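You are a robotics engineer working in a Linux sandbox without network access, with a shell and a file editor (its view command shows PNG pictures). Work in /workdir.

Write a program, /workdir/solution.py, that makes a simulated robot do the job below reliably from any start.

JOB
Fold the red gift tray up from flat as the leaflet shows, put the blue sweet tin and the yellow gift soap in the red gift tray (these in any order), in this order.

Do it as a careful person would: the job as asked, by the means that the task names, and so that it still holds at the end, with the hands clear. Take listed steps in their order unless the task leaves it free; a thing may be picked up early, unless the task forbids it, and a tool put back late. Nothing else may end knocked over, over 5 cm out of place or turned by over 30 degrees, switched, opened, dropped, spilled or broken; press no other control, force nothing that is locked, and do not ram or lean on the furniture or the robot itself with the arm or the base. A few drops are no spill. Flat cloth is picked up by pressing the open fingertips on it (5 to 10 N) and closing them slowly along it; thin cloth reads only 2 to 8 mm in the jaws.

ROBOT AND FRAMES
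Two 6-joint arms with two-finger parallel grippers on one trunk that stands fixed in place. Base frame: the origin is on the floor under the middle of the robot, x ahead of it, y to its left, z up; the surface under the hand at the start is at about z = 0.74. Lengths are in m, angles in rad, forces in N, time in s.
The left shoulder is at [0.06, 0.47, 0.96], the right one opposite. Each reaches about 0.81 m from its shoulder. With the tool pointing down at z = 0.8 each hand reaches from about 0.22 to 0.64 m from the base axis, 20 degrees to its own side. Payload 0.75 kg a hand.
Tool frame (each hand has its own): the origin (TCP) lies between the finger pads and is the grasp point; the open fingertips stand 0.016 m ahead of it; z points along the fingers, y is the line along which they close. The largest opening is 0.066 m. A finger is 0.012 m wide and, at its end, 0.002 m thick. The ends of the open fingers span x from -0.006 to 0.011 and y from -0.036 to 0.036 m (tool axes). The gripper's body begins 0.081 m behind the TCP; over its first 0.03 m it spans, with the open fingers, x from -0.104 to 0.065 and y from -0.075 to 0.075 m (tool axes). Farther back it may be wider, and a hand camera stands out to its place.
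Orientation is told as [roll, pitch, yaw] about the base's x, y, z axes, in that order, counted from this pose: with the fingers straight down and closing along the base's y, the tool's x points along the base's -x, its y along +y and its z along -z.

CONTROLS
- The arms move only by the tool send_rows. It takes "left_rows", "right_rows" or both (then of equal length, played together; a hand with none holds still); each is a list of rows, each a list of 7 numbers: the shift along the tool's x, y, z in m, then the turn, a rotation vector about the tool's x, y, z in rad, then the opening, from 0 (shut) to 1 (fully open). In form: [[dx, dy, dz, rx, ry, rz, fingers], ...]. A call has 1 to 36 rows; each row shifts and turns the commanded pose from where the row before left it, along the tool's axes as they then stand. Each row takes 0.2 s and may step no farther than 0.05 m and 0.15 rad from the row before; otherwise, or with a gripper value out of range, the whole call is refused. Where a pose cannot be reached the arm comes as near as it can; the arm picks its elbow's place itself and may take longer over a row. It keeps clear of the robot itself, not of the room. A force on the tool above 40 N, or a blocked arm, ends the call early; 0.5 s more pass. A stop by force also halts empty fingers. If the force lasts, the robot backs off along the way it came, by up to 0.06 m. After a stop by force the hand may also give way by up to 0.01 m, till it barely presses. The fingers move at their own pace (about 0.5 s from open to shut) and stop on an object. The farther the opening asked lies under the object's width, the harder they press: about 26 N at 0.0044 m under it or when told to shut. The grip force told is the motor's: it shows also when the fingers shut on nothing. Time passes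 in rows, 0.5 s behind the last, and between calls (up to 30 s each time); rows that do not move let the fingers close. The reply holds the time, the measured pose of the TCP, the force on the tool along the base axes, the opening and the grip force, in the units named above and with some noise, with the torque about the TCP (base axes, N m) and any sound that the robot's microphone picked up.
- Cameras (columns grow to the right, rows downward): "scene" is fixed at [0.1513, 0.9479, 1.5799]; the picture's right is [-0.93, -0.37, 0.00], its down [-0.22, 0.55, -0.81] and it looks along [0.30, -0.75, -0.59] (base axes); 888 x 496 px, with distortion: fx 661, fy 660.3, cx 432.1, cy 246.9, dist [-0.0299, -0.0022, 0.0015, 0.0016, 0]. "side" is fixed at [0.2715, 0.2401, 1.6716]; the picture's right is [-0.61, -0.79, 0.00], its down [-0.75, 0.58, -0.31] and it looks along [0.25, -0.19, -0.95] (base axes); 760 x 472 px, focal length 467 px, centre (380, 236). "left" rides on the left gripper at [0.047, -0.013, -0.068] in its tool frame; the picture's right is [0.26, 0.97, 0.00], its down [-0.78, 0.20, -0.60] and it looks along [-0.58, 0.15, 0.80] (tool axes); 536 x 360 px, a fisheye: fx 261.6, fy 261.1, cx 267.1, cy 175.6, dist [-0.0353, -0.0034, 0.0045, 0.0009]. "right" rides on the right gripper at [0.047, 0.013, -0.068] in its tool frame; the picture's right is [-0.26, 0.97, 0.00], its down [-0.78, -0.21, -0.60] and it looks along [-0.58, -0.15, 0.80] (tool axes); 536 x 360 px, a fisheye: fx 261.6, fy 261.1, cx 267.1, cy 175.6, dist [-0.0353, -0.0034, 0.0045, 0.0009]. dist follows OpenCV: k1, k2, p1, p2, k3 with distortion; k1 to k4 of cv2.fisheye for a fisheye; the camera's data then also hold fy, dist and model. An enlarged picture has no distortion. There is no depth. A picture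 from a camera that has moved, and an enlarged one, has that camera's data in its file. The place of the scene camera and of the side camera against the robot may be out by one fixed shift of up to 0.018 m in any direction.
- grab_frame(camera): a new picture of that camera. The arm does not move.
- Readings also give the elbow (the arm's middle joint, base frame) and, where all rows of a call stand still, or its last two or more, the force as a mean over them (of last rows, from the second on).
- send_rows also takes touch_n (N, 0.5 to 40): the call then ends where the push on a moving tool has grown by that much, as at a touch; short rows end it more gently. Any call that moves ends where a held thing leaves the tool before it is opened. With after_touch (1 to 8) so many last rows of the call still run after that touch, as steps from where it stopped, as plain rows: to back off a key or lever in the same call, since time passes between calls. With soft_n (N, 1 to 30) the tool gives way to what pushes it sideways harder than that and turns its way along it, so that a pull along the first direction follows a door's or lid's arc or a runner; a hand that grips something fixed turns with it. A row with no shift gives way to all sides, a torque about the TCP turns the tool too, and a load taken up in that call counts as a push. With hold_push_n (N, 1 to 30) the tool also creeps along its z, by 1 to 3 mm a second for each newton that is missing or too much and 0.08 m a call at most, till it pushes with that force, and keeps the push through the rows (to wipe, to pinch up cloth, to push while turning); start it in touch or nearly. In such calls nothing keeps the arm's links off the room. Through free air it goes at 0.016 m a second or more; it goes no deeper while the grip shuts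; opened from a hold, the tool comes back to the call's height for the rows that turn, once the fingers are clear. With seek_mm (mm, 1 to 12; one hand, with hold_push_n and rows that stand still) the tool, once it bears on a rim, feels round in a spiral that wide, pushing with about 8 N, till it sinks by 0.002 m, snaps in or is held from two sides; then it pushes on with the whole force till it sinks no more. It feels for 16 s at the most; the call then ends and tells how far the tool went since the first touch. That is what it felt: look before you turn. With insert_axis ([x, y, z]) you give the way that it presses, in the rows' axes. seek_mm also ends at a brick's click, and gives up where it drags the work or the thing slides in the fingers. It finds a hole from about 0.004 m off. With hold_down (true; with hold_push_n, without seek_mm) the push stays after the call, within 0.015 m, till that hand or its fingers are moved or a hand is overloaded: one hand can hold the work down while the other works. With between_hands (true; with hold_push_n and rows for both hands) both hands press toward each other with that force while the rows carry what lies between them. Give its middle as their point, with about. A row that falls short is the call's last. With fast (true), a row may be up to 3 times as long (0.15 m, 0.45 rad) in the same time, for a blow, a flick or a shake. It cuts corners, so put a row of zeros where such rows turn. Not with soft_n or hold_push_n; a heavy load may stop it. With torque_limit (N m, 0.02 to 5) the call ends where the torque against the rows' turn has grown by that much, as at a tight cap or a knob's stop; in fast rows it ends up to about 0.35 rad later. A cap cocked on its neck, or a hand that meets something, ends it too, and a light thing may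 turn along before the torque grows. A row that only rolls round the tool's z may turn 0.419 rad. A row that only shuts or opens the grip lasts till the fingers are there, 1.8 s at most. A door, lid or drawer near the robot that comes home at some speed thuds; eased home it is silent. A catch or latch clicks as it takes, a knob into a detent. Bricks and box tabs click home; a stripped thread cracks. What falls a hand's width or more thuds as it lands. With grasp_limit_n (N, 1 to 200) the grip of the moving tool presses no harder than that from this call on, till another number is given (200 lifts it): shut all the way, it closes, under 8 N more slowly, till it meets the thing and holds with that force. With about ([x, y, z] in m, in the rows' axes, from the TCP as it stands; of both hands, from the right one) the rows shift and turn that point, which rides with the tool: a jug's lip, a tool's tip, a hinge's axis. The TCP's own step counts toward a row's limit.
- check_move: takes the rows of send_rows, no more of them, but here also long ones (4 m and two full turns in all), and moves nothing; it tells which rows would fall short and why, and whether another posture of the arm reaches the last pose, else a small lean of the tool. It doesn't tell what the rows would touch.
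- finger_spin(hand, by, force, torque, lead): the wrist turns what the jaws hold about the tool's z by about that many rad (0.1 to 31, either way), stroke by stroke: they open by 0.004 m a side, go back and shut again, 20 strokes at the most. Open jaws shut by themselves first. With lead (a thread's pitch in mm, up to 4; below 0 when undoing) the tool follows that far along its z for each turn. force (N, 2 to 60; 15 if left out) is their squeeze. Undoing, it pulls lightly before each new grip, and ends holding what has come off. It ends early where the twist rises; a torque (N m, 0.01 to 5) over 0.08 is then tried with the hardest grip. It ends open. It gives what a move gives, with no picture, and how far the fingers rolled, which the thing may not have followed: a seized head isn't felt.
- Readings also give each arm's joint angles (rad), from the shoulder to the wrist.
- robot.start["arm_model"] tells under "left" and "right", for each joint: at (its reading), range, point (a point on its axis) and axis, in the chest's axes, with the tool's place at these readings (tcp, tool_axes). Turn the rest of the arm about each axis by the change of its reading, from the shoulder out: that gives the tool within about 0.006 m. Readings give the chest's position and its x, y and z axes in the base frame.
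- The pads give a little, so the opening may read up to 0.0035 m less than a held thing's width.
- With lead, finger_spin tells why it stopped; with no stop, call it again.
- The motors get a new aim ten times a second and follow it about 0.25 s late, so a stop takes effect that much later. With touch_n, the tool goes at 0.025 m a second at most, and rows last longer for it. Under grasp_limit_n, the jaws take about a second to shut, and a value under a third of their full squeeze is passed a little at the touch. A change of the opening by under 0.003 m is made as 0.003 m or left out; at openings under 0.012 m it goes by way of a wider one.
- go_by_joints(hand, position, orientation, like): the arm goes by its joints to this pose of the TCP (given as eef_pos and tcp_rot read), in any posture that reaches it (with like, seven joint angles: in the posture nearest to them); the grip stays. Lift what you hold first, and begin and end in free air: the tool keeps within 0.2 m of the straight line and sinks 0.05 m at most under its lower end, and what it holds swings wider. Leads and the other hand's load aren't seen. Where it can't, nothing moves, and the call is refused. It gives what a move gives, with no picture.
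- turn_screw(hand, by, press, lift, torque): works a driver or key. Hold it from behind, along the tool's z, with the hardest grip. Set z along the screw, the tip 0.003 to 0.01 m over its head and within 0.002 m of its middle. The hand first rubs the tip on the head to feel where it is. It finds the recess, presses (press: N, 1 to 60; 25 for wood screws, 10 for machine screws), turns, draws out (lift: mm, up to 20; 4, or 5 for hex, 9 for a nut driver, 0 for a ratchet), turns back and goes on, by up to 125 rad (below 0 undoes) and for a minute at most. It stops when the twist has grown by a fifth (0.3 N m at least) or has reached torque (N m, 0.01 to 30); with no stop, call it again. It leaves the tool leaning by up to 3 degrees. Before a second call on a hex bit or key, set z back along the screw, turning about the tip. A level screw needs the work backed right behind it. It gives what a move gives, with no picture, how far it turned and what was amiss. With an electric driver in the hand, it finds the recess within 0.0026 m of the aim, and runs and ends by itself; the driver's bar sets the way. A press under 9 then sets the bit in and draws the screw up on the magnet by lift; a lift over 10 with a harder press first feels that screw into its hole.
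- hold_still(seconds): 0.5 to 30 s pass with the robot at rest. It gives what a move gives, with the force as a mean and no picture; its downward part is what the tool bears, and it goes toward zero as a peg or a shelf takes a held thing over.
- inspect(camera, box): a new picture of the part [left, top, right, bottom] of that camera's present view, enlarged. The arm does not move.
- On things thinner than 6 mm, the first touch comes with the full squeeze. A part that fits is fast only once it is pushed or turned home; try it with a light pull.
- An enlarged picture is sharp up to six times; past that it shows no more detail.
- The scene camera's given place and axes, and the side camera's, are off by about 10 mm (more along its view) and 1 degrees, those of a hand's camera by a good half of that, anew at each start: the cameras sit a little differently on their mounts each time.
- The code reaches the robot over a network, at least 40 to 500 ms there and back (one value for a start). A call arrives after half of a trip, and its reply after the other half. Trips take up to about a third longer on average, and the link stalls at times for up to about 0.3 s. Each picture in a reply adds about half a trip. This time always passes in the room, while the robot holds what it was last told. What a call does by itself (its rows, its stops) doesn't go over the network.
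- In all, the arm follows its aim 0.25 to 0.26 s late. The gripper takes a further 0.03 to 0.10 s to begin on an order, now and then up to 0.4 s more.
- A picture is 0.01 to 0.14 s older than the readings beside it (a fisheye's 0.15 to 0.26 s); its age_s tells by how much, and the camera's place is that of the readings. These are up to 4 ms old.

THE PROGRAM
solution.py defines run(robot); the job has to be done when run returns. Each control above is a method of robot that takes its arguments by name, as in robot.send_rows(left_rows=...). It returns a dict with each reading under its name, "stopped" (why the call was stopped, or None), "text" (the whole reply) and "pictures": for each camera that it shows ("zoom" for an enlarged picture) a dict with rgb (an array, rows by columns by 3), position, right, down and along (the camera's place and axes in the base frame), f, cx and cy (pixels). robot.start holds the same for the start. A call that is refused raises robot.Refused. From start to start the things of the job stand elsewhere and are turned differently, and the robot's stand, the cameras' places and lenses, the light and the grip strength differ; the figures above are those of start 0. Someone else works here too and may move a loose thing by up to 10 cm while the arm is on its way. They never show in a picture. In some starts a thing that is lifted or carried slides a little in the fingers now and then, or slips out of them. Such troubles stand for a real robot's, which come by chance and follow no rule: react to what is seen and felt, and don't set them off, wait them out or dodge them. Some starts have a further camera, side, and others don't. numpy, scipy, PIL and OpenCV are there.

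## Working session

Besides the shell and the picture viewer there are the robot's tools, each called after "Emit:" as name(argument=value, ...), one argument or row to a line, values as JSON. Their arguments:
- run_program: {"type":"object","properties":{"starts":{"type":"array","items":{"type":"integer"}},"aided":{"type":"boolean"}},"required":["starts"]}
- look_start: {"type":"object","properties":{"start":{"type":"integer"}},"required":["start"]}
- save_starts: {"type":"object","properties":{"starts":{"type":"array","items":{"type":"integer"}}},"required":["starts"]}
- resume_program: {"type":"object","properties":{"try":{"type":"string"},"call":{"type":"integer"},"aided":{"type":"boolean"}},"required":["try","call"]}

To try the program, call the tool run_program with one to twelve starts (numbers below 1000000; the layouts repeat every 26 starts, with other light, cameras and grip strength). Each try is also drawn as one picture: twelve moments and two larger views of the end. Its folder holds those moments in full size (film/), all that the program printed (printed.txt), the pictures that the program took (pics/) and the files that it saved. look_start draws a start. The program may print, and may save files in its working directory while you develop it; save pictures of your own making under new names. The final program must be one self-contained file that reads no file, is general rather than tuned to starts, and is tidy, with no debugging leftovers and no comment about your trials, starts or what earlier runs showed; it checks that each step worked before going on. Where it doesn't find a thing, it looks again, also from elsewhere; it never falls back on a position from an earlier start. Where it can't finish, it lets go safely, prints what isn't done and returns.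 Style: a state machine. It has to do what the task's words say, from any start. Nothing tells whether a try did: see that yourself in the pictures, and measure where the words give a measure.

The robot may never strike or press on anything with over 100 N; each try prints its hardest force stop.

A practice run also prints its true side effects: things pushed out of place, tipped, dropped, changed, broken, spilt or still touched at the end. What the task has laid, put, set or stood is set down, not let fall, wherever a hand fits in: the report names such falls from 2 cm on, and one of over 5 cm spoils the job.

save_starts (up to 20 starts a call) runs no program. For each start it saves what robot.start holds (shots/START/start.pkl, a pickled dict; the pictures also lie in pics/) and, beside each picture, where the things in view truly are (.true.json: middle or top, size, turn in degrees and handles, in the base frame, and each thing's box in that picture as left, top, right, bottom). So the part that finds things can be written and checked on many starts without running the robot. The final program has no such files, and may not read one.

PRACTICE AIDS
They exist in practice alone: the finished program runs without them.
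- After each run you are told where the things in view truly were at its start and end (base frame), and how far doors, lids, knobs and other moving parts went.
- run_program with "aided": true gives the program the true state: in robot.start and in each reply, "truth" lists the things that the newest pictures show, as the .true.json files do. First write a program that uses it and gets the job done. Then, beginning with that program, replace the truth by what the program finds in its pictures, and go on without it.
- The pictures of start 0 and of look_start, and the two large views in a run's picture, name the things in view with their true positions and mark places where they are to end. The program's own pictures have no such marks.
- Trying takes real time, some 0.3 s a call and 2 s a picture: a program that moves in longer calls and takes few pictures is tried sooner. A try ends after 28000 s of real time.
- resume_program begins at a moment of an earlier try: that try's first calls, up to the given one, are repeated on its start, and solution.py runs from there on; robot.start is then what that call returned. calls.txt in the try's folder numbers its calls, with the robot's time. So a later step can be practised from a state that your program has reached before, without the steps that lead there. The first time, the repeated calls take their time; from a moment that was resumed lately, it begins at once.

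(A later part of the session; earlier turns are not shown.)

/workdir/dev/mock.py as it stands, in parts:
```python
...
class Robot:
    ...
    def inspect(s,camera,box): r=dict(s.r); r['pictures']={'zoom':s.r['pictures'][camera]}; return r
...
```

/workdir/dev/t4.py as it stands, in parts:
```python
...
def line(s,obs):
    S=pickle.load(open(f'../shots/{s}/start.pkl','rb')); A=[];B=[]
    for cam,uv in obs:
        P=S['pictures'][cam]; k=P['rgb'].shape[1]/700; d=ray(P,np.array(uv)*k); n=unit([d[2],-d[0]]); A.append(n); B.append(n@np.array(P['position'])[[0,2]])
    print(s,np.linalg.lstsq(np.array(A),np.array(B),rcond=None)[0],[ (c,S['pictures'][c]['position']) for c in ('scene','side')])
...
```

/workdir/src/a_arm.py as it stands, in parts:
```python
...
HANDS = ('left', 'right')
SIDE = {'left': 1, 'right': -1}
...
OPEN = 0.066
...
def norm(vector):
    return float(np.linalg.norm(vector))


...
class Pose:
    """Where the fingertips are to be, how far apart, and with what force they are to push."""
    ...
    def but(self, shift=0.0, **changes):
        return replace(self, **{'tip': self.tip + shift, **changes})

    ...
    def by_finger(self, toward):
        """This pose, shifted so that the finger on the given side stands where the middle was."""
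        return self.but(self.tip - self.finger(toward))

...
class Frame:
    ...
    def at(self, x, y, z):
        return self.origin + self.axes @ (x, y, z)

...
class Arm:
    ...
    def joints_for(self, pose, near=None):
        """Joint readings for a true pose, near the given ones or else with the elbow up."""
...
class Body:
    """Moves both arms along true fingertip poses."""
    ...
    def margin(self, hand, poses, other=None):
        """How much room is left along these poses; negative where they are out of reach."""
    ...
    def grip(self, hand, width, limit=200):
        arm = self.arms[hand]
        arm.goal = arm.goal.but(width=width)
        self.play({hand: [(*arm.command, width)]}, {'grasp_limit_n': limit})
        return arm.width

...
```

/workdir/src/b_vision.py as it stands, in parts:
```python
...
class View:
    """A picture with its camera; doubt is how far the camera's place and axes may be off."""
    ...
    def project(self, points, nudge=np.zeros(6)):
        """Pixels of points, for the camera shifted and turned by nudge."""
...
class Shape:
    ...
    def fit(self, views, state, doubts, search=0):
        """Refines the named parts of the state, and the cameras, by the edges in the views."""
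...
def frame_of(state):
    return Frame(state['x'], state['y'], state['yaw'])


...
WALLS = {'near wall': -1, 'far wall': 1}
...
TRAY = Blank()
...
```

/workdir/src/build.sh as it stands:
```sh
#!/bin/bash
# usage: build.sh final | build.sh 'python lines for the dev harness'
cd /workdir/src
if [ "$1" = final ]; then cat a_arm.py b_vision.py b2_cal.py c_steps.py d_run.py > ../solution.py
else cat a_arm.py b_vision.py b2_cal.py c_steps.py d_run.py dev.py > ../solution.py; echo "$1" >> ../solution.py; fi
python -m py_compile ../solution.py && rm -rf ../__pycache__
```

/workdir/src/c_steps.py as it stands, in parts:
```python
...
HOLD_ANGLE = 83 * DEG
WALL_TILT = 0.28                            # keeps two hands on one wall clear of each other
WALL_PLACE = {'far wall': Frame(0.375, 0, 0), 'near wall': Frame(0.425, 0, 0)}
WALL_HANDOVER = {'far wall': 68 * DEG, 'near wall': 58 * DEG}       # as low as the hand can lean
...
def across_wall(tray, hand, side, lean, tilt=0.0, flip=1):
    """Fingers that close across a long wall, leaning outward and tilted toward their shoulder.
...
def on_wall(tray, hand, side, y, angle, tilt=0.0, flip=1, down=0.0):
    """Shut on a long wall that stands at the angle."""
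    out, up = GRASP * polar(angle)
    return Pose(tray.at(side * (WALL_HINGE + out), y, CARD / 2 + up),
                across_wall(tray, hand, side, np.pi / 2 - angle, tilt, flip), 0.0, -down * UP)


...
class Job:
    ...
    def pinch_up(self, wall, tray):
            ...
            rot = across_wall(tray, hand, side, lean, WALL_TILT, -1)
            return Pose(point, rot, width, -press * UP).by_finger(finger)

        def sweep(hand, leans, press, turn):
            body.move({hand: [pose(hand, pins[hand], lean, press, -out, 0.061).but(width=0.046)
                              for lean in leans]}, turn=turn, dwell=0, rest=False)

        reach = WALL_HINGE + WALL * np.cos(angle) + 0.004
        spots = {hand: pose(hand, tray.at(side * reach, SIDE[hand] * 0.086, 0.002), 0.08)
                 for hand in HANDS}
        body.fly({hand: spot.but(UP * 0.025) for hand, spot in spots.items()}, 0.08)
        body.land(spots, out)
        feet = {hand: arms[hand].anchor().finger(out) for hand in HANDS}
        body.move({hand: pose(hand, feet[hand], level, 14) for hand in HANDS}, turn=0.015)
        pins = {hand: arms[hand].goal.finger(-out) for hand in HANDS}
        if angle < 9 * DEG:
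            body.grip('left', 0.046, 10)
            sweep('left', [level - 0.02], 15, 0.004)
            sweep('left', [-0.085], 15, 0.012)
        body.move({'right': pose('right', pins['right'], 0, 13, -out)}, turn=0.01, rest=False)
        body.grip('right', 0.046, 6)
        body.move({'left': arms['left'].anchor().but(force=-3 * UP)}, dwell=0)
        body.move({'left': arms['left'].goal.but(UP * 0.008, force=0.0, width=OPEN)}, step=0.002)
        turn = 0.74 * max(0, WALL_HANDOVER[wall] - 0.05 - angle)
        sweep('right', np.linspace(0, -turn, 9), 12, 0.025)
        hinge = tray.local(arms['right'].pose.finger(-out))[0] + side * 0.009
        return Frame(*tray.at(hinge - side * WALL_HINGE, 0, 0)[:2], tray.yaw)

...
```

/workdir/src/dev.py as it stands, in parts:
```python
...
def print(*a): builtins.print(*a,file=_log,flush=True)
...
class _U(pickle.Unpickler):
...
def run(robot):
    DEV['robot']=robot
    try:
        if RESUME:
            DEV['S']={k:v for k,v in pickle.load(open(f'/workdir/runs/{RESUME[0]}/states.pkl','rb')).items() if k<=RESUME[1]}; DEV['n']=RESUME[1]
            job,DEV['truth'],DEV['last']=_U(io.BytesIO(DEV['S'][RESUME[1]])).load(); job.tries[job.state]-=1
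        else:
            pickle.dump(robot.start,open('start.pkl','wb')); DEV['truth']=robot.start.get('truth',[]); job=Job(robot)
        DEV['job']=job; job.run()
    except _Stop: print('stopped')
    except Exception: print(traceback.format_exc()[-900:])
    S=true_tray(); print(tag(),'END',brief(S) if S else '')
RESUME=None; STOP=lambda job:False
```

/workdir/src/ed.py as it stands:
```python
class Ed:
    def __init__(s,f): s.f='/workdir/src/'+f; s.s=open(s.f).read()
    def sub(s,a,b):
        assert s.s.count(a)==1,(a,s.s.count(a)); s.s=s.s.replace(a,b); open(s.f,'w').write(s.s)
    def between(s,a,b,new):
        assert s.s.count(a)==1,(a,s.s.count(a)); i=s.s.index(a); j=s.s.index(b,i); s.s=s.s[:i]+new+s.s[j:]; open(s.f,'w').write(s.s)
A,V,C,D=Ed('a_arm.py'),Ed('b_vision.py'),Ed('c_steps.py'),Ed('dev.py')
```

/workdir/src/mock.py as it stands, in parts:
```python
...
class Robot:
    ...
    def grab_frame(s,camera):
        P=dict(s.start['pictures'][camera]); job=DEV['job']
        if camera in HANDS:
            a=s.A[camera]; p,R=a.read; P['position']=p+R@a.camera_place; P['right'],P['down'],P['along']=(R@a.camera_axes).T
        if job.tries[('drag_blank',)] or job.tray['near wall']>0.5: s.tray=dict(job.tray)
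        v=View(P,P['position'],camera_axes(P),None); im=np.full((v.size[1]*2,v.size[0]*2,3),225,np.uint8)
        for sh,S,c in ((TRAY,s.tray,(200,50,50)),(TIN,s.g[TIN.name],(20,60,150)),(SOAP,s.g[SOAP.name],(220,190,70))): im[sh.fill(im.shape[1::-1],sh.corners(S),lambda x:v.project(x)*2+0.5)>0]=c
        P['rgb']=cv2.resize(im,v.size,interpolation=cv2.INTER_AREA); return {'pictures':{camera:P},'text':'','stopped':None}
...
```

```bash
cd /workdir; ./lg 057_start8; ./lg 057_start8 90 135
```

```text
[0 0s] STATE calibrate
CAL 18 misfit 0.78 l [ 0.1  0.2 -0.5 -1.1 -1.7  2.7] [ 1.  0. -1.  3. -3. -5.] r [-0.6  0.2 -0.6  2.6 -2.7  2.9] [-1. -2. -1.  0. -2. -5.]
[48 110s] SEEN (431,30,22)  1.00  TRUE (419,28,22) 
[48 110s] STATE set_aside yellow gift soap
[66 144s] SEEN (431,30,22)  1.00  TRUE (419,28,22) 
[66 144s] STATE drag_blank far wall
[77 171s] SEEN (390,4,5)  1.00  TRUE (379,2,5) 
[77 171s] STATE drag_blank far wall
[89 198s] SEEN (381,1,2)  1.00  TRUE (370,-1,2) 
[89 198s] STATE raise_wall far wall
   EXTRA 104 ['stopped in row 5 (R): the force on the tool passed its limit at 40 N (the readings are from after the stop); the commanded po
raise_wall far wall: stopped in row 5 (R): the force on the tool passed its limit at 40 N (the readings are from after the stop); the comman
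[119 270s] SEEN (360,-21,2)  0.96  TRUE (349,-22,2) 
[119 270s] STATE drag_blank far wall
[127 291s] SEEN (380,-1,2)  0.99  TRUE (369,-3,2) 
[127 291s] STATE raise_wall far wall
raise_wall far wall: the wall is not in the fingers
[160 366s] SEEN (369,-24,4)  0.98  TRUE (357,-26,4) 
[160 366s] STATE raise_wall far wall
raise_wall far wall: the wall is not in the fingers
[193 442s] SEEN (355,-42,4)  0.92  TRUE (344,-43,4) F8
[193 442s] STATE drag_blank far wall
stopped
[193 442s] END (344,-43,4) F8
90 pinch_up:1157 fly (370,-1,2) |l 107,90,29 e2,4,-1 F-6,5,1 w66.0 |r 107,-90,29 e3,-5,-1 F-10,-7,0 w66.0
91 pinch_up:1158 land (370,-1,2) |l 107,89,17 e2,2,1 F-9,8,1 w66.0 |r 107,-89,18 e3,-3,1 F-12,-7,2 w66.0
92 pinch_up:1158 land (370,-1,2) |l 107,91,4 e1,4,-1 F-6,4,9 w65.3 |r 107,-90,4 e3,-4,-1 F-8,-7,6 w65.7
93 pinch_up:1158 land (370,-1,2) |r 102,-92,4 e0,-7,-13 F1,1,-4 w66.0
94 pinch_up:1158 land (370,-1,2) |r 105,-91,3 e4,-5,-1 F-5,-3,8 w65.3
95 pinch_up:1160 (370,-1,2) |l 108,92,2 e1,1,0 F0,-2,22 w66.0 |r 105,-92,2 e0,-1,1 F0,2,17 w66.0
96 pinch_up:1163 grip (371,-1,1) |l 104,94,2 e0,1,0 F-3,1,21 w58.1
97 pinch_up:1164 sweep (371,-1,1) |l 104,94,3 e2,1,0 F8,-9,17 w57.8
98 pinch_up:1165 sweep (371,-1,1) F7 |l 104,94,5 e2,1,0 F8,-9,17 w57.8
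99 pinch_up:1166 (371,-1,1) F7 |r 106,-90,3 e0,-1,1 F7,8,17 w66.0
100 pinch_up:1167 grip (371,-1,1) F7 |r 103,-90,3 e-2,-1,0 F-2,2,16 w60.1
101 pinch_up:1168 (370,-1,1) F7 |l 109,96,5 e4,1,0 F6,-6,7 w47.5
102 pinch_up:1169 (370,-1,2) F7 |l 110,98,6 e4,5,-8 F5,-5,0 w65.7
 EXTRA 104 ['stopped in row 5 (right hand): the force on the tool passed its limit at 40 N (the readings are from after the stop); the commanded pose is now the me']
104 pinch_up:1171 sweep (372,-3,2) |r 89,-90,20 e0,0,0 F-2,-1,2 w46.5
raise_wall far wall: stopped in row 5 (right hand): the force on the tool passed its limit at 40 N (the readings are from after the stop); the commanded pose is now the m
105 let_go_safely:953 <lambda> (372,-3,2) |r 89,-90,20 e0,0,0 F-1,1,-4 w46.9
106 let_go_safely:953 <lambda> (372,-3,2) |l 106,99,7 e0,-1,0 F4,-4,-1 w66.0
107 draw_back:942 grip (370,-2,2) |r 93,-91,25 e2,0,5 F-1,-1,-1 w61.4
108 draw_back:943 (354,-9,1 z15/7) LF6 Lo6 |r 93,-89,54 e2,0,0 F3,2,-4 w62.0
109 draw_back:942 grip (353,-9,1 z15/7) LF6 Lo6 |l 124,106,8 e0,-1,2 F3,-1,-2 w66.0
110 draw_back:943 (353,-9,1 z16/7) LF4 Lo4 |l 124,114,52 e2,0,-2 F6,-5,-4 w66.0
111 let_go_safely:953 <lambda> (351,-11,1 z42/14) Lo4 |r 95,-87,91 e0,1,1 F1,3,-6 w62.0
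112 let_go_safely:953 <lambda> (351,-11,1 z43/14) Lo4 |l 124,118,87 e0,3,-3 F0,-1,-5 w66.0
113 straighten:946 (349,-22,2) |r 93,-137,141 e0,1,11 F-3,-2,0 w62.0
114 straighten:946 (349,-22,2) |l 129,185,125 e-2,1,-5 F-1,0,-5 w66.0
115 let_go_safely:953 <lambda> (349,-22,2) |r -53,-224,193 e4,2,3 F7,6,-1 w65.0
116 let_go_safely:953 <lambda> (349,-22,2) |l -38,270,192 e1,-4,2 F6,-6,-2 w66.0
[119 270s] SEEN (360,-21,2) g460 0.96 TRUE (349,-22,2) 
 gift blue 0.696 0.225 err [17. 4.]
[119 270s] STATE drag_blank far wall
120 drag_blank:1095 fly (349,-22,2) |l 18,175,33 e6,-6,12 F1,1,1 w0.0 |r 16,-178,32 e6,1,11 F-1,-1,0 w0.0
121 drag_blank:1096 (349,-22,2) |l 13,182,2 e0,1,0 F-2,1,3 w0.0 |r 10,-181,1 e-1,-2,0 F1,-1,3 w0.0
122 drag_blank:1101 (369,-3,2) |l 14,186,2 e2,2,0 F1,-5,5 w0.0 |r -1,-179,4 e0,0,2 F-5,-5,3 w0.0
123 drag_blank:1105 rise (369,-3,2) |l 15,186,103 e1,0,3 F0,0,-6 w0.0 |r 0,-179,102 e1,0,2 F0,0,-6 w0.0
124 look:971 park (369,-3,2) |l -60,254,191 e0,-1,1 F2,1,-4 w66.0 |r -78,-244,192 e0,1,2 F-1,1,-3 w66.0
[127 291s] SEEN (380,-1,2) g488 0.99 TRUE (369,-3,2) 
 gift blue 0.696 0.225 err [17. 4.]
[127 291s] STATE raise_wall far wall
128 pinch_up:1157 fly (369,-3,2) |l 107,83,37 e1,-4,7 F1,0,0 w66.0 |r 107,-82,37 e2,3,7 F1,1,0 w66.0
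129 pinch_up:1158 land (369,-3,2) |l 107,85,22 e1,-2,5 F-1,0,1 w66.0 |r 105,-83,22 e1,2,5 F-1,0,0 w66.0
130 pinch_up:1158 land (369,-3,2) |l 105,87,4 e-1,0,-1 F7,-6,5 w65.7 |r 105,-86,4 e0,-1,-1 F1,0,4 w65.3
131 pinch_up:1160 (369,-3,2) |l 105,88,2 e0,1,0 F0,-2,11 w66.0 |r 104,-87,2 e-1,-1,0 F3,1,14 w65.7
132 pinch_up:1163 grip (369,-3,2) |l 106,88,2 e1,2,0 F1,-3,13 w55.4
133 pinch_up:1164 sweep (369,-3,2) |l 106,88,3 e3,2,0 F13,-10,9 w55.4
134 pinch_up:1165 sweep (367,-3,2) |l 103,89,5 e-2,2,-1 F7,-5,11 w45.9
135 pinch_up:1166 (367,-3,2) |r 106,-87,2 e-1,-1,0 F5,2,9 w66.0
```

```bash
cd /workdir; ./lg 057_start8 136 145;echo; ./lg 057_start8 161 178; echo; echo S1; ./lg 057_start1 | head -20; ./lg 057_start1 76 95
```

```text
136 pinch_up:1167 grip (367,-3,3) |r 103,-89,3 e-2,0,0 F0,0,8 w61.4
137 pinch_up:1168 (367,-3,3) |l 104,87,5 e0,0,0 F2,-2,3 w46.2
138 pinch_up:1169 (367,-4,3) |l 105,89,9 e1,1,-3 F5,-4,-2 w65.7
140 pinch_up:1171 sweep (368,-4,3) |r 86,-87,20 e-5,0,-5 F4,5,12 w45.9
141 raise_wall:1119 (368,-4,3) |l 95,69,29 e2,-2,4 F2,-2,0 w44.6
142 raise_wall:1122 grip (368,-4,3) |l 95,69,29 e2,-2,4 F-11,9,1 w0.0
143 raise_wall:1124 let_go (368,-4,3) |r 86,-87,22 e0,0,2 F2,1,-1 w47.5
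144 raise_wall:1124 let_go (366,-3,2) |r 93,-86,28 e4,0,7 F2,-2,2 w65.0
145 raise_wall:1124 let_go (361,-8,3 z47/15) Lo4 |r 92,-83,99 e-1,0,-1 F-1,0,-5 w66.0
raise_wall far wall: the wall is not in the fingers

161 pinch_up:1157 fly (357,-26,4) |l 107,85,33 e0,-2,4 F-7,6,-1 w66.0 |r 107,-83,33 e1,2,3 F-3,-2,0 w66.0
162 pinch_up:1158 land (357,-26,4) |l 107,85,20 e0,-2,3 F-2,1,1 w66.0 |r 107,-84,21 e1,1,5 F-6,-4,2 w66.0
163 pinch_up:1158 land (357,-26,4) |l 107,87,4 e0,0,-1 F-2,1,7 w65.3 |r 106,-85,4 e0,0,-1 F-5,-4,2 w66.0
164 pinch_up:1160 (357,-26,4) |l 107,88,2 e0,1,0 F0,0,14 w66.0 |r 106,-86,2 e0,0,0 F3,3,12 w65.7
165 pinch_up:1163 grip (358,-25,3) |l 105,89,2 e1,1,0 F0,0,13 w55.1
166 pinch_up:1164 sweep (358,-25,3) |l 105,89,3 e3,1,0 F12,-12,10 w55.1
167 pinch_up:1165 sweep (357,-25,4) F7 |l 106,87,5 e2,1,0 F10,-9,11 w55.1
168 pinch_up:1166 (357,-25,4) F7 |r 105,-87,3 e0,-1,0 F12,6,10 w65.7
169 pinch_up:1167 grip (356,-26,4) F7 |r 103,-85,3 e-3,0,0 F3,1,8 w60.7
170 pinch_up:1168 (356,-26,4) F7 |l 109,90,6 e1,0,0 F-5,7,0 w47.5
171 pinch_up:1169 (356,-26,4) F7 |l 108,90,9 e0,1,-4 F-3,3,-1 w65.7
173 pinch_up:1171 sweep (353,-27,3) F10 |r 94,-85,20 e-4,-3,-5 F5,4,13 w45.5
174 raise_wall:1119 (353,-27,3) F10 |l 97,71,26 e2,-2,1 F-7,6,0 w45.5
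175 raise_wall:1122 grip (353,-27,3) F10 |l 97,71,25 e1,-2,0 F9,-7,-1 w0.0
176 raise_wall:1124 let_go (354,-26,3) F10 |r 94,-86,22 e1,1,2 F0,-1,0 w47.2
177 raise_wall:1124 let_go (351,-24,3) F10 |r 100,-87,28 e4,2,8 F2,1,2 w65.7
178 raise_wall:1124 let_go (345,-30,4 z49/19) F9 LF8 Lo8 Lt4 Li4 |r 101,-83,101 e0,2,1 F1,0,-7 w66.0
raise_wall far wall: the wall is not in the fingers

S1
[0 0s] STATE calibrate
CAL 20 misfit 0.94 l [ 0.4 -0.   0.2 -2.9 -0.7 -0.3] [-1. -1. -1.  3. -5. -3.] r [-0.5  0.2  0.   1.3 -0.2  1.4] [ 2.  2.  1.  8.  0. -8.]
[48 95s] SEEN (449,102,-38)  0.98  TRUE (446,99,-38) 
[48 95s] STATE set_aside yellow gift soap
[66 124s] SEEN (449,102,-38)  0.97  TRUE (446,99,-38) 
[66 124s] STATE drag_blank far wall
[75 149s] SEEN (377,13,-4)  0.97  TRUE (374,10,-4) 
[75 149s] STATE raise_wall far wall
raise_wall far wall: the wall is not in the fingers
[108 219s] SEEN (372,13,-5) F10 0.97  TRUE (370,10,-5) F11
[108 219s] STATE raise_wall far wall
   EXTRA 120 ['LOST']
[134 292s] SEEN (428,-2,-0) F77 0.99  TRUE (425,-5,0) F76
[134 292s] STATE raise_wall near wall
   EXTRA 149 ['LOST']
[163 373s] SEEN (388,-2,-0) N77 F75 LN14 0.92  TRUE (386,-5,0) N76 F75
[163 373s] STATE fold_ear right near wall
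[168 385s] SEEN (390,-36,1) N91 F76 0.86  TRUE (387,-39,1) N83 F75
[179 424s] SEEN (390,-37,1) N108 F75 RN86 0.98  TRUE (388,-40,1) N83 F75 RN88
[179 424s] STATE fold_ear right far wall
76 pinch_up:1157 fly (374,10,-4) |l 96,89,31 e-1,0,2 F-12,8,1 w66.0 |r 97,-82,30 e0,1,0 F-2,-1,0 w66.0
77 pinch_up:1158 land (374,10,-4) |l 97,90,17 e0,1,0 F-3,1,-1 w66.0 |r 97,-83,18 e1,-1,1 F-7,-6,0 w66.0
78 pinch_up:1158 land (374,10,-4) |l 97,90,4 e1,1,0 F-8,3,7 w65.6 |r 98,-84,4 e1,-1,-1 F-2,0,5 w66.0
79 pinch_up:1160 (374,10,-4) |l 98,91,2 e0,1,0 F-1,-2,17 w66.0 |r 98,-85,2 e0,-1,0 F-5,-4,13 w65.6
80 pinch_up:1163 grip (375,11,-4) |l 95,90,2 e-1,1,-1 F-7,2,17 w59.5
81 pinch_up:1164 sweep (375,11,-4) |l 95,90,3 e1,1,0 F13,-10,14 w59.3
82 pinch_up:1165 sweep (375,11,-4) F8 |l 95,90,6 e1,1,0 F13,-10,13 w59.2
83 pinch_up:1166 (375,11,-4) F8 |r 97,-85,3 e0,-1,0 F9,7,10 w66.0
84 pinch_up:1167 grip (375,10,-4) F8 |r 94,-85,3 e-3,-1,0 F5,4,10 w59.2
85 pinch_up:1168 (373,10,-3) F8 |l 100,92,7 e2,2,1 F-3,3,3 w48.3
86 pinch_up:1169 (373,10,-3) F8 |l 97,94,7 e-1,4,-7 F-3,4,-2 w66.0
88 pinch_up:1171 sweep (371,10,-4) F11 |r 88,-85,21 e0,-2,-5 F2,1,14 w46.9
89 raise_wall:1119 (371,10,-4) F11 |l 93,74,26 e3,0,1 F-2,2,1 w45.1
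90 raise_wall:1122 grip (371,10,-4) F11 |l 93,75,25 e3,1,0 F11,-7,0 w0.0
91 raise_wall:1124 let_go (371,11,-4) F11 |r 90,-84,25 e3,3,4 F1,1,0 w45.2
92 raise_wall:1124 let_go (370,11,-4) F11 |r 94,-84,29 e5,2,8 F0,-1,2 w65.3
93 raise_wall:1124 let_go (370,10,-5) F11 |r 92,-84,99 e2,0,-1 F1,1,-5 w66.0
raise_wall far wall: the wall is not in the fingers
94 let_go_safely:953 <lambda> (370,10,-5) F11 |r 92,-84,99 e0,0,0 F-2,-2,-1 w66.0
95 let_go_safely:953 <lambda> (370,10,-5) F11 |l 96,75,30 e4,-2,6 F-6,3,1 w0.0
```

```bash
cd /workdir; ./lg 057_start5 | head -24; ./lg 057_start5 75 92; echo; ./lg 057_start5 108 126
```

```text
[0 0s] STATE calibrate
CAL 18 misfit 0.98 l [ 2.1  0.5 -0.8 -5.2 -2.7  2.5] [-0. -1. -2. -4.  1.  0.] r [-0.6 -0.7 -0.   0.9 -0.2 -2.9] [ 1.  1. -5. -3.  2. -5.]
[48 104s] SEEN (399,201,2)  0.99  TRUE (389,203,3) 
[48 104s] STATE set_aside yellow gift soap
[66 134s] SEEN (399,201,2)  1.00  TRUE (389,203,3) 
[66 134s] STATE drag_blank far wall
[74 159s] SEEN (382,21,-1)  1.00  TRUE (375,22,0) 
[74 159s] STATE raise_wall far wall
raise_wall far wall: the wall is not in the fingers
[107 234s] SEEN (372,21,-2)  0.99  TRUE (365,23,-1) F5
[107 234s] STATE raise_wall far wall
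raise_wall far wall: the wall is not in the fingers
[142 312s] SEEN (360,15,-2)  0.97  TRUE (354,16,-1) F6
[142 312s] STATE drag_blank far wall
[150 333s] SEEN (368,5,-1)  0.98  TRUE (362,7,0) F6
[150 333s] STATE raise_wall far wall
   EXTRA 168 ['LOST']
[182 426s] SEEN (429,-3,-1) F78 0.99  TRUE (421,-1,0) F76
[182 426s] STATE raise_wall near wall
   EXTRA 199 ['LOST']
[213 514s] SEEN (390,-1,-1) N76 F77 0.96  TRUE (382,0,0) N76 F76
[213 514s] STATE fold_ear right near wall
[218 528s] SEEN (390,-38,-0) N83 F77 LN12 0.99  TRUE (381,-36,0) N83 F76
[229 568s] SEEN (390,-38,0) N82 F77 LN15 RN86 0.97  TRUE (383,-36,1) N83 F76 RN88
75 pinch_up:1157 fly (375,22,0) |l 103,84,28 e0,1,-2 F-3,2,-1 w65.9 |r 98,-88,28 e-1,1,-1 F3,1,-1 w65.9
76 pinch_up:1158 land (375,22,0) |l 105,83,19 e2,0,2 F-3,0,-1 w65.9 |r 99,-89,19 e0,0,2 F-9,-7,0 w65.9
77 pinch_up:1158 land (375,22,0) |l 104,85,3 e1,2,-1 F-3,3,8 w65.5 |r 98,-91,4 e-1,-2,0 F-2,-2,7 w65.5
78 pinch_up:1160 (375,22,0) |l 103,85,2 e0,1,1 F-1,0,15 w65.9 |r 98,-92,2 e0,-1,0 F6,6,16 w65.9
79 pinch_up:1163 grip (375,22,-1) |l 101,87,2 e-1,1,0 F-6,2,16 w60.5
80 pinch_up:1164 sweep (375,22,-1) |l 101,87,3 e1,1,1 F11,-7,14 w60.5
81 pinch_up:1165 sweep (375,22,-1) F8 |l 100,87,5 e1,1,1 F11,-7,14 w60.1
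82 pinch_up:1166 (375,22,-1) F8 |r 99,-90,2 e-1,-1,-1 F7,6,8 w65.9
83 pinch_up:1167 grip (374,23,-1) F8 |r 100,-92,3 e-1,-1,-1 F6,6,6 w59.8
84 pinch_up:1168 (371,21,1) F8 |l 108,88,5 e0,3,0 F-1,1,3 w48.2
85 pinch_up:1169 (371,21,1) F8 |l 105,89,7 e-2,4,-7 F5,-3,-2 w65.9
87 pinch_up:1171 sweep (367,22,0) F5 |r 94,-94,19 e0,-3,-7 F4,0,14 w45.7
88 raise_wall:1119 (367,22,0) F5 |l 102,68,25 e2,1,1 F-6,3,1 w45.0
89 raise_wall:1122 grip (367,22,0) F5 |l 102,68,25 e2,1,1 F-7,3,1 w0.0
90 raise_wall:1124 let_go (367,23,0) F5 |r 94,-92,22 e1,3,2 F3,5,-2 w47.2
91 raise_wall:1124 let_go (366,23,0) F5 |r 99,-93,28 e5,3,9 F1,1,3 w65.5
92 raise_wall:1124 let_go (365,23,-1) F5 |r 99,-91,103 e2,2,3 F3,4,-5 w65.9
raise_wall far wall: the wall is not in the fingers

108 pinch_up:1157 fly (365,23,-1) F5 |l 103,84,29 e1,1,-1 F2,-2,-1 w65.9 |r 99,-88,31 e-1,0,1 F-5,-4,0 w65.9
109 pinch_up:1158 land (365,23,-1) F5 |l 104,83,20 e2,0,3 F-2,1,1 w65.9 |r 100,-88,18 e-1,0,2 F-6,-5,0 w65.9
110 pinch_up:1158 land (365,23,-1) F5 |l 104,85,3 e2,1,-2 F2,-2,6 w65.9 |r 100,-90,4 e-1,-1,0 F-5,-5,8 w65.5
111 pinch_up:1158 land (363,22,0) F5 |l 99,88,4 e-4,5,-12 F-1,0,-5 w65.9
112 pinch_up:1158 land (363,22,0) F5 |l 104,84,4 e1,2,-1 F2,0,8 w65.5
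113 pinch_up:1160 (363,22,0) F5 |l 104,85,2 e0,1,0 F0,-1,15 w65.9 |r 100,-92,2 e0,-1,0 F4,4,14 w65.9
114 pinch_up:1163 grip (364,23,0) F5 |l 101,84,2 e-2,1,0 F-5,3,16 w60.5
115 pinch_up:1164 sweep (364,23,0) F7 |l 101,84,3 e1,1,0 F11,-8,13 w60.1
116 pinch_up:1165 sweep (364,23,0) F12 |l 101,84,5 e1,1,0 F11,-9,14 w59.8
117 pinch_up:1166 (364,23,0) F12 |r 98,-93,2 e0,-1,-1 F9,7,9 w65.9
118 pinch_up:1167 grip (364,23,0) F12 |r 97,-92,2 e-2,-1,-1 F5,3,7 w61.9
119 pinch_up:1168 (361,22,1) F12 |l 107,86,5 e2,2,0 F5,-2,2 w48.2
120 pinch_up:1169 (361,21,1) F12 |l 104,89,6 e-2,4,-7 F4,-3,-3 w65.9
122 pinch_up:1171 sweep (359,23,0) F9 |r 91,-94,19 e-1,-2,-7 F1,-2,15 w45.7
123 raise_wall:1119 (359,23,0) F9 |l 101,67,27 e3,1,2 F8,-5,0 w45.0
124 raise_wall:1122 grip (359,23,0) F9 |l 101,67,27 e3,1,2 F9,-5,0 w0.0
125 raise_wall:1124 let_go (359,25,0) F9 |r 91,-94,21 e0,2,2 F1,1,-1 w47.2
126 raise_wall:1124 let_go (357,26,0) F9 |r 96,-95,27 e4,2,8 F0,-2,3 w65.5
```

```bash
cd /workdir; sed -n 140,147p runs/057_start8/calls.txt | cut -c1-200; cat > solution.py <<'E'
import numpy as np
from PIL import Image
def run(robot):
    ims=[]
    for c in ('scene','right','left'):
        ims.append(robot.grab_frame(camera=c)['pictures'][c]['rgb'])
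    z=robot.inspect(camera='scene',box=[380,120,640,300])['pictures']['zoom']['rgb']
    Image.fromarray(z).save('z.png')
    Image.fromarray(np.hstack(ims[1:])).save('h.png'); Image.fromarray(ims[0]).save('s.png')
E
```

```text
140 334.9 s send_rows
141 337.6 s send_rows
142 338.8 s send_rows
143 340.1 s send_rows
144 341.3 s send_rows
145 343.3 s send_rows
146 344.8 s send_rows
147 346.4 s send_rows
```

Emit:
resume_program(
  try="057_start8",
  call=145,
  aided=true,
)

```text
start 8: the program ran to its end; ended at 345 s after 4 calls; force stops 1, the hardest at 40 N; side effects: gift tray is still touched; gift tray front is still touched; picture: runs/058_start8/film.png
truly, at the start (base frame, m): red gift tray middle [0.419, 0.028, 0.741], turned 112.0 degrees; blue sweet tin middle [0.679, 0.221, 0.76], turned 138.0 degrees; red gift tray inside top [0.416, 0.026, 0.742], turned 112.0 degrees; yellow gift soap middle [0.561, -0.246, 0.756], turned -50.0 degrees; watch pillow middle [0.43, 0.695, 0.758], turned -90.0 degrees; ring pad middle [0.43, 0.605, 0.758], turned -90.0 degrees; lantern panel middle [0.609, -0.74, 0.796], turned -90.0 degrees; lantern panel middle [0.646, -0.74, 0.796], turned -90.0 degrees; teal box lid middle [0.575, 0.65, 0.763], turned -90.0 degrees; battery candle middle [0.62, -0.61, 0.768], turned -90.0 degrees; lantern panel middle [0.683, -0.74, 0.796], turned -90.0 degrees; panel rack middle [0.665, -0.74, 0.752], turned -90.0 degrees
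truly, at the end (base frame, m): red gift tray middle [0.361, -0.007, 0.789], turned 93.0 degrees; blue sweet tin middle [0.679, 0.221, 0.76], turned 138.0 degrees; red gift tray inside top [0.357, -0.007, 0.79], turned 93.0 degrees; yellow gift soap middle [0.505, -0.344, 0.756], turned 0.0 degrees; red gift tray left front ear middle [0.463, -0.132, 0.825], turned to 1.0 degrees (shut 90.0, open 0.0); red gift tray right front ear middle [0.45, 0.128, 0.753], turned to 1.1 degrees (shut 90.0, open 0.0); red gift tray front wall middle [0.458, -0.002, 0.788], turned to 1.0 degrees (shut 90.0, open 0.0); red gift tray left outer wall middle [0.368, -0.134, 0.824], turned to 0.2 degrees (shut 90.0, open 0.0); red gift tray left wall top middle [0.369, -0.161, 0.832], turned to -0.1 degrees (shut 90.0, open 0.0); red gift tray right outer wall middle [0.355, 0.12, 0.755], turned to 4.1 degrees (shut 90.0, open 0.0); red gift tray left inner wall middle [0.37, -0.188, 0.839], turned to 0.1 degrees (shut 90.0, open 0.0); red gift tray right wall top middle [0.354, 0.148, 0.749], turned to 1.7 degrees (shut 90.0, open 0.0); red gift tray right inner wall middle [0.352, 0.176, 0.745], turned to 1.4 degrees (shut 90.0, open 0.0); red gift tray left back ear middle [0.272, -0.141, 0.826], turned to 0.2 degrees (shut 90.0, open 0.0); red gift tray back wall middle [0.264, -0.012, 0.789], turned to 0.0 degrees (shut 90.0, open 0.0); red gift tray right back ear middle [0.259, 0.119, 0.754], turned to 0.9 degrees (shut 90.0, open 0.0)
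truly, parts that move: red gift tray right inner wall turns from 90 (shut) to 0 (open) degrees: 0 at the start, 0 to 1.4 on the way, 1.4 at the end; red gift tray right wall top turns from 90 (shut) to 0 (open) degrees: 0 at the start, -0.2 to 1.7 on the way, 1.7 at the end; red gift tray right outer wall turns from 90 (shut) to 0 (open) degrees: 0 at the start, 0 to 6.2 on the way, 4.1 at the end; red gift tray right front ear turns from 90 (shut) to 0 (open) degrees: 0 at the start, 0 to 6.2 on the way, 1.1 at the end; red gift tray left back ear turns from 90 (shut) to 0 (open) degrees: 0 at the start, 0 to 0.2 on the way, 0.2 at the end; red gift tray right back ear turns from 90 (shut) to 0 (open) degrees: 0 at the start, 0 to 0.9 on the way, 0.9 at the end; red gift tray left inner wall turns from 90 (shut) to 0 (open) degrees: 0 at the start, 0 to 0.2 on the way, 0.1 at the end; red gift tray left wall top turns from 90 (shut) to 0 (open) degrees: 0 at the start, -0.2 to 0 on the way, -0.1 at the end
```

```bash
cd /workdir/runs/058_start8; python -c "
from PIL import Image
a=Image.open('z.png');b=Image.open('h.png');print(a.size,b.size)
a=a.resize((720,int(720*a.size[1]/a.size[0])));b=b.crop((0,0,536,360))
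c=Image.new('RGB',(1256,max(a.size[1],360)));c.paste(a,(0,0));c.paste(b,(720,0));c.save('/workdir/pics/a.png')"
```

```text
(888, 498) (1072, 360)
```

View /workdir/pics/a.png

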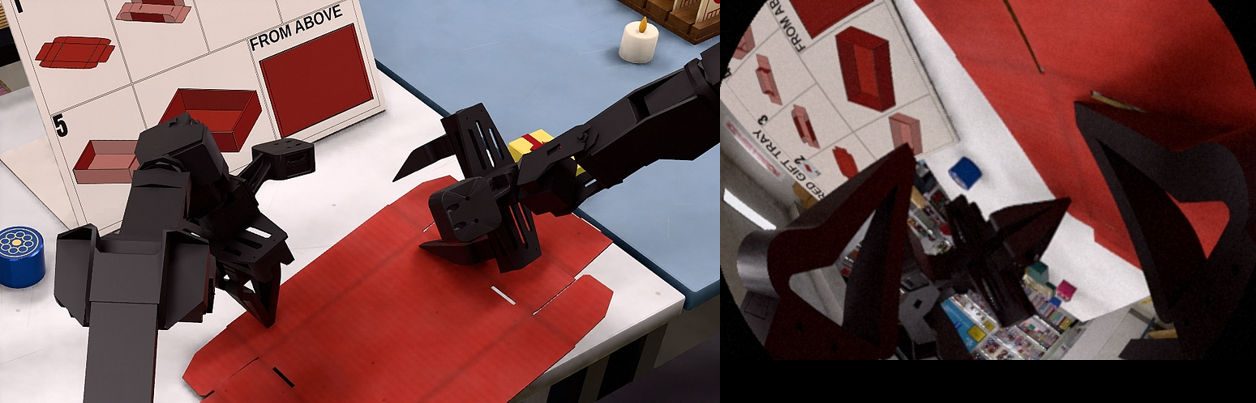

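```bash
cd /workdir/src; cat > tv3.py <<'E'
import sys,pickle
exec(open('a_arm.py').read()+open('b_vision.py').read())
vs,exp,st,S,tr=pickle.load(open('/workdir/runs/057_start8/look0089.pkl','rb'))
T=frame_of(st); out=[]
for lens,p,a,d in vs[1:]:
    lens={**lens,'rgb':cv2.imdecode(lens['rgb'],1)}; v=View(lens,p,a,d)
    f=TRAY.fit([v],st,{})
    sg=1 if p[1]>0 else -1
    xs=np.arange(-130,130,0.4)/1000; ys=np.arange(70,130,0.4)/1000*sg
    g=np.array([[T.at(x,y,0.0016) for x in xs] for y in ys]); px=v.project(g.reshape(-1,3),f.nudges[0]).reshape(len(ys),-1,2)
    im=cv2.remap(lens['rgb'],px.astype(np.float32),None,cv2.INTER_CUBIC)
    for x in range(-120,121,20): cv2.putText(im,str(x),(int((x+130)/0.4)-8,12),0,0.35,(0,0,0)); cv2.line(im,(int((x+130)/0.4),14),(int((x+130)/0.4),22),(0,0,0))
    for y in range(80,130,10): cv2.putText(im,str(y),(2,int((y-70)/0.4)+4),0,0.35,(0,0,0)); cv2.line(im,(300,int((y-70)/0.4)),(350,int((y-70)/0.4)),(0,0,0))
    out.append(im)
cv2.imwrite('/workdir/pics/a.png',cv2.resize(np.vstack(out)[...,::-1],None,fx=1.4,fy=1.4))
E
python tv3.py
```

```text
(no output)
```

View /workdir/pics/a.png

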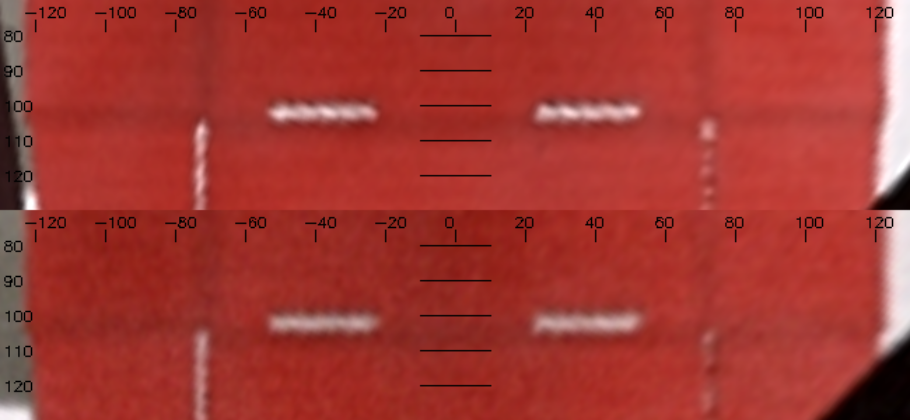

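```bash
cd /workdir/src; cat k4.py; cat > k5.py <<'E'
import sys,pickle
exec(''.join(open(f).read() for f in('a_arm.py','b_vision.py','b2_cal.py','c_steps.py')))
class R: start=pickle.load(open('/workdir/runs/057_start1/start.pkl','rb'))
B=Body(R)
for wall,side in WALLS.items():
  T=WALL_PLACE[wall]
  for yl,yr,tl,tr in[(86,86,.28,.28),(78,78,.28,.28),(78,78,.34,.34),(75,75,.36,.36),(80,70,.28,.45),(78,60,.28,.55),(78,45,.25,.6)]:
    def P(h,y,t,lean,x=.061): return Pose(T.at(side*x,SIDE[h]*y/1000,.002),across_wall(T,h,side,lean,t,-1),OPEN).by_finger(-side*T.across)
    l=P('left',yl,tl,0); rs=[P('right',yr,tr,-a) for a in np.linspace(0,.85 if side>0 else .72,8)]
    a=B.arms['right']; q=None; qs=[]
    for p in rs: q=a.joints_for(p,q); qs.append(q)
    g=[B.margin('right',[p],l) for p in rs]
    c=on_wall(T,'left',side,0.07,WALL_HANDOVER[wall],tl,-1).but(width=.045)
    print(wall,yl,yr,tl,tr,(np.array(g)*1000).round(),'clamp',round(B.margin('left',[c],rs[-1])*1000),'q5',[None if q is None else round(q[4],2) for q in qs[::7]],'dq4',None if qs[-1] is None else round(qs[-1][3]-qs[0][3],2))
E
python k5.py
```

```text
exec(open('k3.py').read().split('for wall,c')[0])
np.set_printoptions(precision=2,suppress=True)
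for t in (0.15,0.3):
  print('tilt',t)
  a=b.arms['left']; q=None
  for ang in (90,80,70,62,55):
    q=a.joints_for(on_wall(Frame(0.43,0,0),'left',-1,0.082,ang*DEG,t,-1),q); print(' near clamp',ang,q)
  a=b.arms['right']; q=None; tray=Frame(0.38,0,0)
  for l in (0,0.3,0.5,0.7,0.85):
    q=a.joints_for(Pose(tray.at(WALL_HINGE-0.014,-0.082,0.0016),across_wall(tray,'right',1,-l,t,-1),OPEN).by_finger(-tray.across),q); print(' far sweep',l,q)
near wall 86 86 0.28 0.28 [23. 23. 24. 25. 26. 30. 30. 30.] clamp 30 q5 [np.float64(0.55), np.float64(1.45)] dq4 0.32
near wall 78 78 0.28 0.28 [ 7.  7.  8.  9. 11. 18. 30. 30.] clamp 30 q5 [np.float64(0.56), np.float64(1.45)] dq4 0.33
near wall 78 78 0.34 0.34 [23. 23. 23. 24. 26. 30. 30. 30.] clamp 30 q5 [np.float64(0.51), np.float64(1.4)] dq4 0.26
near wall 75 75 0.36 0.36 [22. 22. 22. 23. 25. 30. 30. 30.] clamp 30 q5 [np.float64(0.49), np.float64(1.39)] dq4 0.23
near wall 80 70 0.28 0.45 [26. 26. 27. 28. 30. 30. 30. 30.] clamp 30 q5 [np.float64(0.44), np.float64(1.32)] dq4 0.07
near wall 78 60 0.28 0.55 [29. 29. 30. 30. 30. 30. 30. 30.] clamp 30 q5 [np.float64(0.41), np.float64(1.25)] dq4 -0.13
near wall 78 45 0.25 0.6 [18. 19. 20. 21. 23. 30. 30. 30.] clamp 30 q5 [np.float64(0.42), np.float64(1.22)] dq4 -0.21
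far wall 86 86 0.28 0.28 [23. 23. 24. 25. 28. 30. 30. 30.] clamp 30 q5 [np.float64(0.86), np.float64(0.47)] dq4 -2.27
far wall 78 78 0.28 0.28 [ 7.  7.  9. 10. 15. 29. 30. 30.] clamp 30 q5 [np.float64(0.88), np.float64(0.47)] dq4 -2.22
far wall 78 78 0.34 0.34 [23. 23. 23. 25. 29. 30. 30. 30.] clamp 30 q5 [np.float64(0.82), np.float64(0.45)] dq4 -2.51
far wall 75 75 0.36 0.36 [22. 22. 23. 24. 28. 30. 30. 30.] clamp 30 q5 [np.float64(0.81), np.float64(0.44)] dq4 -2.59
far wall 80 70 0.28 0.45 [26. 26. 27. 29. 30. 30. 30. 27.] clamp 30 q5 [np.float64(0.75), np.float64(-0.43)] dq4 0.11
far wall 78 60 0.28 0.55 [29. 29. 30. 30. 30. 30. 30. 23.] clamp 30 q5 [np.float64(0.71), np.float64(-0.45)] dq4 -0.37
far wall 78 45 0.25 0.6 [18. 19. 20. 21. 28. 30. 30. 21.] clamp 30 q5 [np.float64(0.7), np.float64(-0.45)] dq4 -0.54
```

```bash
cd /workdir/src; cat > e.py <<'E'
from ed import *
D.between("        if RESUME:\n","        else:\n            pickle.dump(robot.start","""        if RESUME:
            best=None
            for name,n in (RESUME if isinstance(RESUME,list) else [RESUME]):
                S={k:v for k,v in pickle.load(open(f'/workdir/runs/{name}/states.pkl','rb')).items() if k<=n}; got=_U(io.BytesIO(S[n])).load()
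                d=sum(norm(np.subtract(robot.start[h+'_eef_pos'],got[0].arms[h].read[0])) for h in HANDS)+norm(np.subtract(robot.start['pictures']['scene']['position'],pickle.load(open(f'/workdir/runs/{name}/start.pkl','rb'))['pictures']['scene']['position']))+1e-4*abs(robot.start['time_s']-got[2]['time_s'])
                if not best or d<best[0]: best=d,S,n,got,name
            _,DEV['S'],DEV['n'],(job,DEV['truth'],DEV['last']),name=best; job.tries[job.state]-=1; print('RESUMED',name,DEV['n'])
            pickle.dump(pickle.load(open(f'/workdir/runs/{name}/start.pkl','rb')),open('start.pkl','wb'))
""")
C.sub("WALL_TILT = 0.28 ","WALL_TILT = 0.34 ")
C.sub("SIDE[hand] * 0.086, 0.002)","SIDE[hand] * 0.078, 0.002)")
C.sub("body.grip('right', 0.046, 6)","body.grip('right', 0.046, 10)")
C.sub("pins['right'], 0, 13, -out)","pins['right'], 0, 15, -out)")
C.sub("        sweep('right', np.linspace(0, -turn, 9), 12, 0.025)\n","        for lean in np.linspace(0, -turn, 11)[1:]:\n            sweep('right', [lean], 15, 0.025)\n")
E
python e.py; ./build.sh "RESUME=[('057_start8',89),('057_start1',75),('057_start5',74)]
STOP=lambda j:j.state[0]=='survey'"; python - <<'E'
import pickle
print(pickle.load(open('/workdir/runs/057_start1/start.pkl','rb')).keys())
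E
```

```text
dict_keys(['stopped', 'text', 'time_s', 'left_eef_pos', 'left_tcp_rot', 'left_contact_force', 'left_torque', 'left_gripper_width', 'left_gripper_force', 'left_joint angles', 'left_elbow', 'right_eef_pos', 'right_tcp_rot', 'right_contact_force', 'right_torque', 'right_gripper_width', 'right_gripper_force', 'right_joint angles', 'right_elbow', 'chest position', 'chest axes', 'truth', 'pictures', 'arm_model'])
```

Emit:
resume_program(
  try="057_start8",
  call=89,
  aided=true,
)

```text
start 8: the program ran to its end; ended at 200 s after 0 calls; force stops 0; side effects: none; picture: runs/059_start8/film.png
truly, at the start (base frame, m): red gift tray middle [0.419, 0.028, 0.741], turned 112.0 degrees; blue sweet tin middle [0.679, 0.221, 0.76], turned 138.0 degrees; red gift tray inside top [0.416, 0.026, 0.742], turned 112.0 degrees; yellow gift soap middle [0.561, -0.246, 0.756], turned -50.0 degrees; watch pillow middle [0.43, 0.695, 0.758], turned -90.0 degrees; ring pad middle [0.43, 0.605, 0.758], turned -90.0 degrees; lantern panel middle [0.609, -0.74, 0.796], turned -90.0 degrees; lantern panel middle [0.646, -0.74, 0.796], turned -90.0 degrees; teal box lid middle [0.575, 0.65, 0.763], turned -90.0 degrees; battery candle middle [0.62, -0.61, 0.768], turned -90.0 degrees; lantern panel middle [0.683, -0.74, 0.796], turned -90.0 degrees; panel rack middle [0.665, -0.74, 0.752], turned -90.0 degrees
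truly, at the end (base frame, m): red gift tray middle [0.37, -0.001, 0.741], turned 92.0 degrees; blue sweet tin middle [0.679, 0.221, 0.76], turned 138.0 degrees; red gift tray inside top [0.366, -0.001, 0.742], turned 92.0 degrees; yellow gift soap middle [0.505, -0.344, 0.756], turned 0.0 degrees; red gift tray right inner wall middle [0.365, 0.187, 0.741], turned to 0.1 degrees (shut 90.0, open 0.0); red gift tray left inner wall middle [0.375, -0.189, 0.741], turned to 0.1 degrees (shut 90.0, open 0.0); red gift tray left back ear middle [0.278, -0.139, 0.741], turned to 0.0 degrees (shut 90.0, open 0.0); red gift tray right wall top middle [0.365, 0.159, 0.741], turned to -0.1 degrees (shut 90.0, open 0.0); red gift tray right back ear middle [0.271, 0.131, 0.741], turned to 0.0 degrees (shut 90.0, open 0.0); red gift tray left wall top middle [0.374, -0.161, 0.741], turned to -0.1 degrees (shut 90.0, open 0.0); red gift tray right outer wall middle [0.366, 0.131, 0.741], turned to -0.0 degrees (shut 90.0, open 0.0); red gift tray left outer wall middle [0.373, -0.133, 0.741], turned to 0.0 degrees (shut 90.0, open 0.0); red gift tray right front ear middle [0.462, 0.136, 0.741], turned to 0.0 degrees (shut 90.0, open 0.0); red gift tray left front ear middle [0.469, -0.134, 0.741], turned to 0.0 degrees (shut 90.0, open 0.0); red gift tray back wall middle [0.273, -0.004, 0.741], turned to 0.0 degrees (shut 90.0, open 0.0); red gift tray front wall middle [0.467, 0.001, 0.741], turned to 0.0 degrees (shut 90.0, open 0.0)
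truly, parts that move: red gift tray right inner wall turns from 90 (shut) to 0 (open) degrees: 0 at the start, 0 to 0.3 on the way, 0.1 at the end; red gift tray right wall top turns from 90 (shut) to 0 (open) degrees: 0 at the start, -0.2 to 0 on the way, -0.1 at the end; red gift tray right outer wall turns from 90 (shut) to 0 (open) degrees: 0 at the start, 0 to 0 on the way, -0 at the end; red gift tray right front ear turns from 90 (shut) to 0 (open) degrees: 0 at the start, 0 to 0 on the way, 0 at the end; red gift tray left back ear turns from 90 (shut) to 0 (open) degrees: 0 at the start, 0 to 0 on the way, 0 at the end; red gift tray right back ear turns from 90 (shut) to 0 (open) degrees: 0 at the start, 0 to 0 on the way, 0 at the end; red gift tray left inner wall turns from 90 (shut) to 0 (open) degrees: 0 at the start, 0 to 0.2 on the way, 0.1 at the end; red gift tray left wall top turns from 90 (shut) to 0 (open) degrees: 0 at the start, -0.2 to 0 on the way, -0.1 at the end
```

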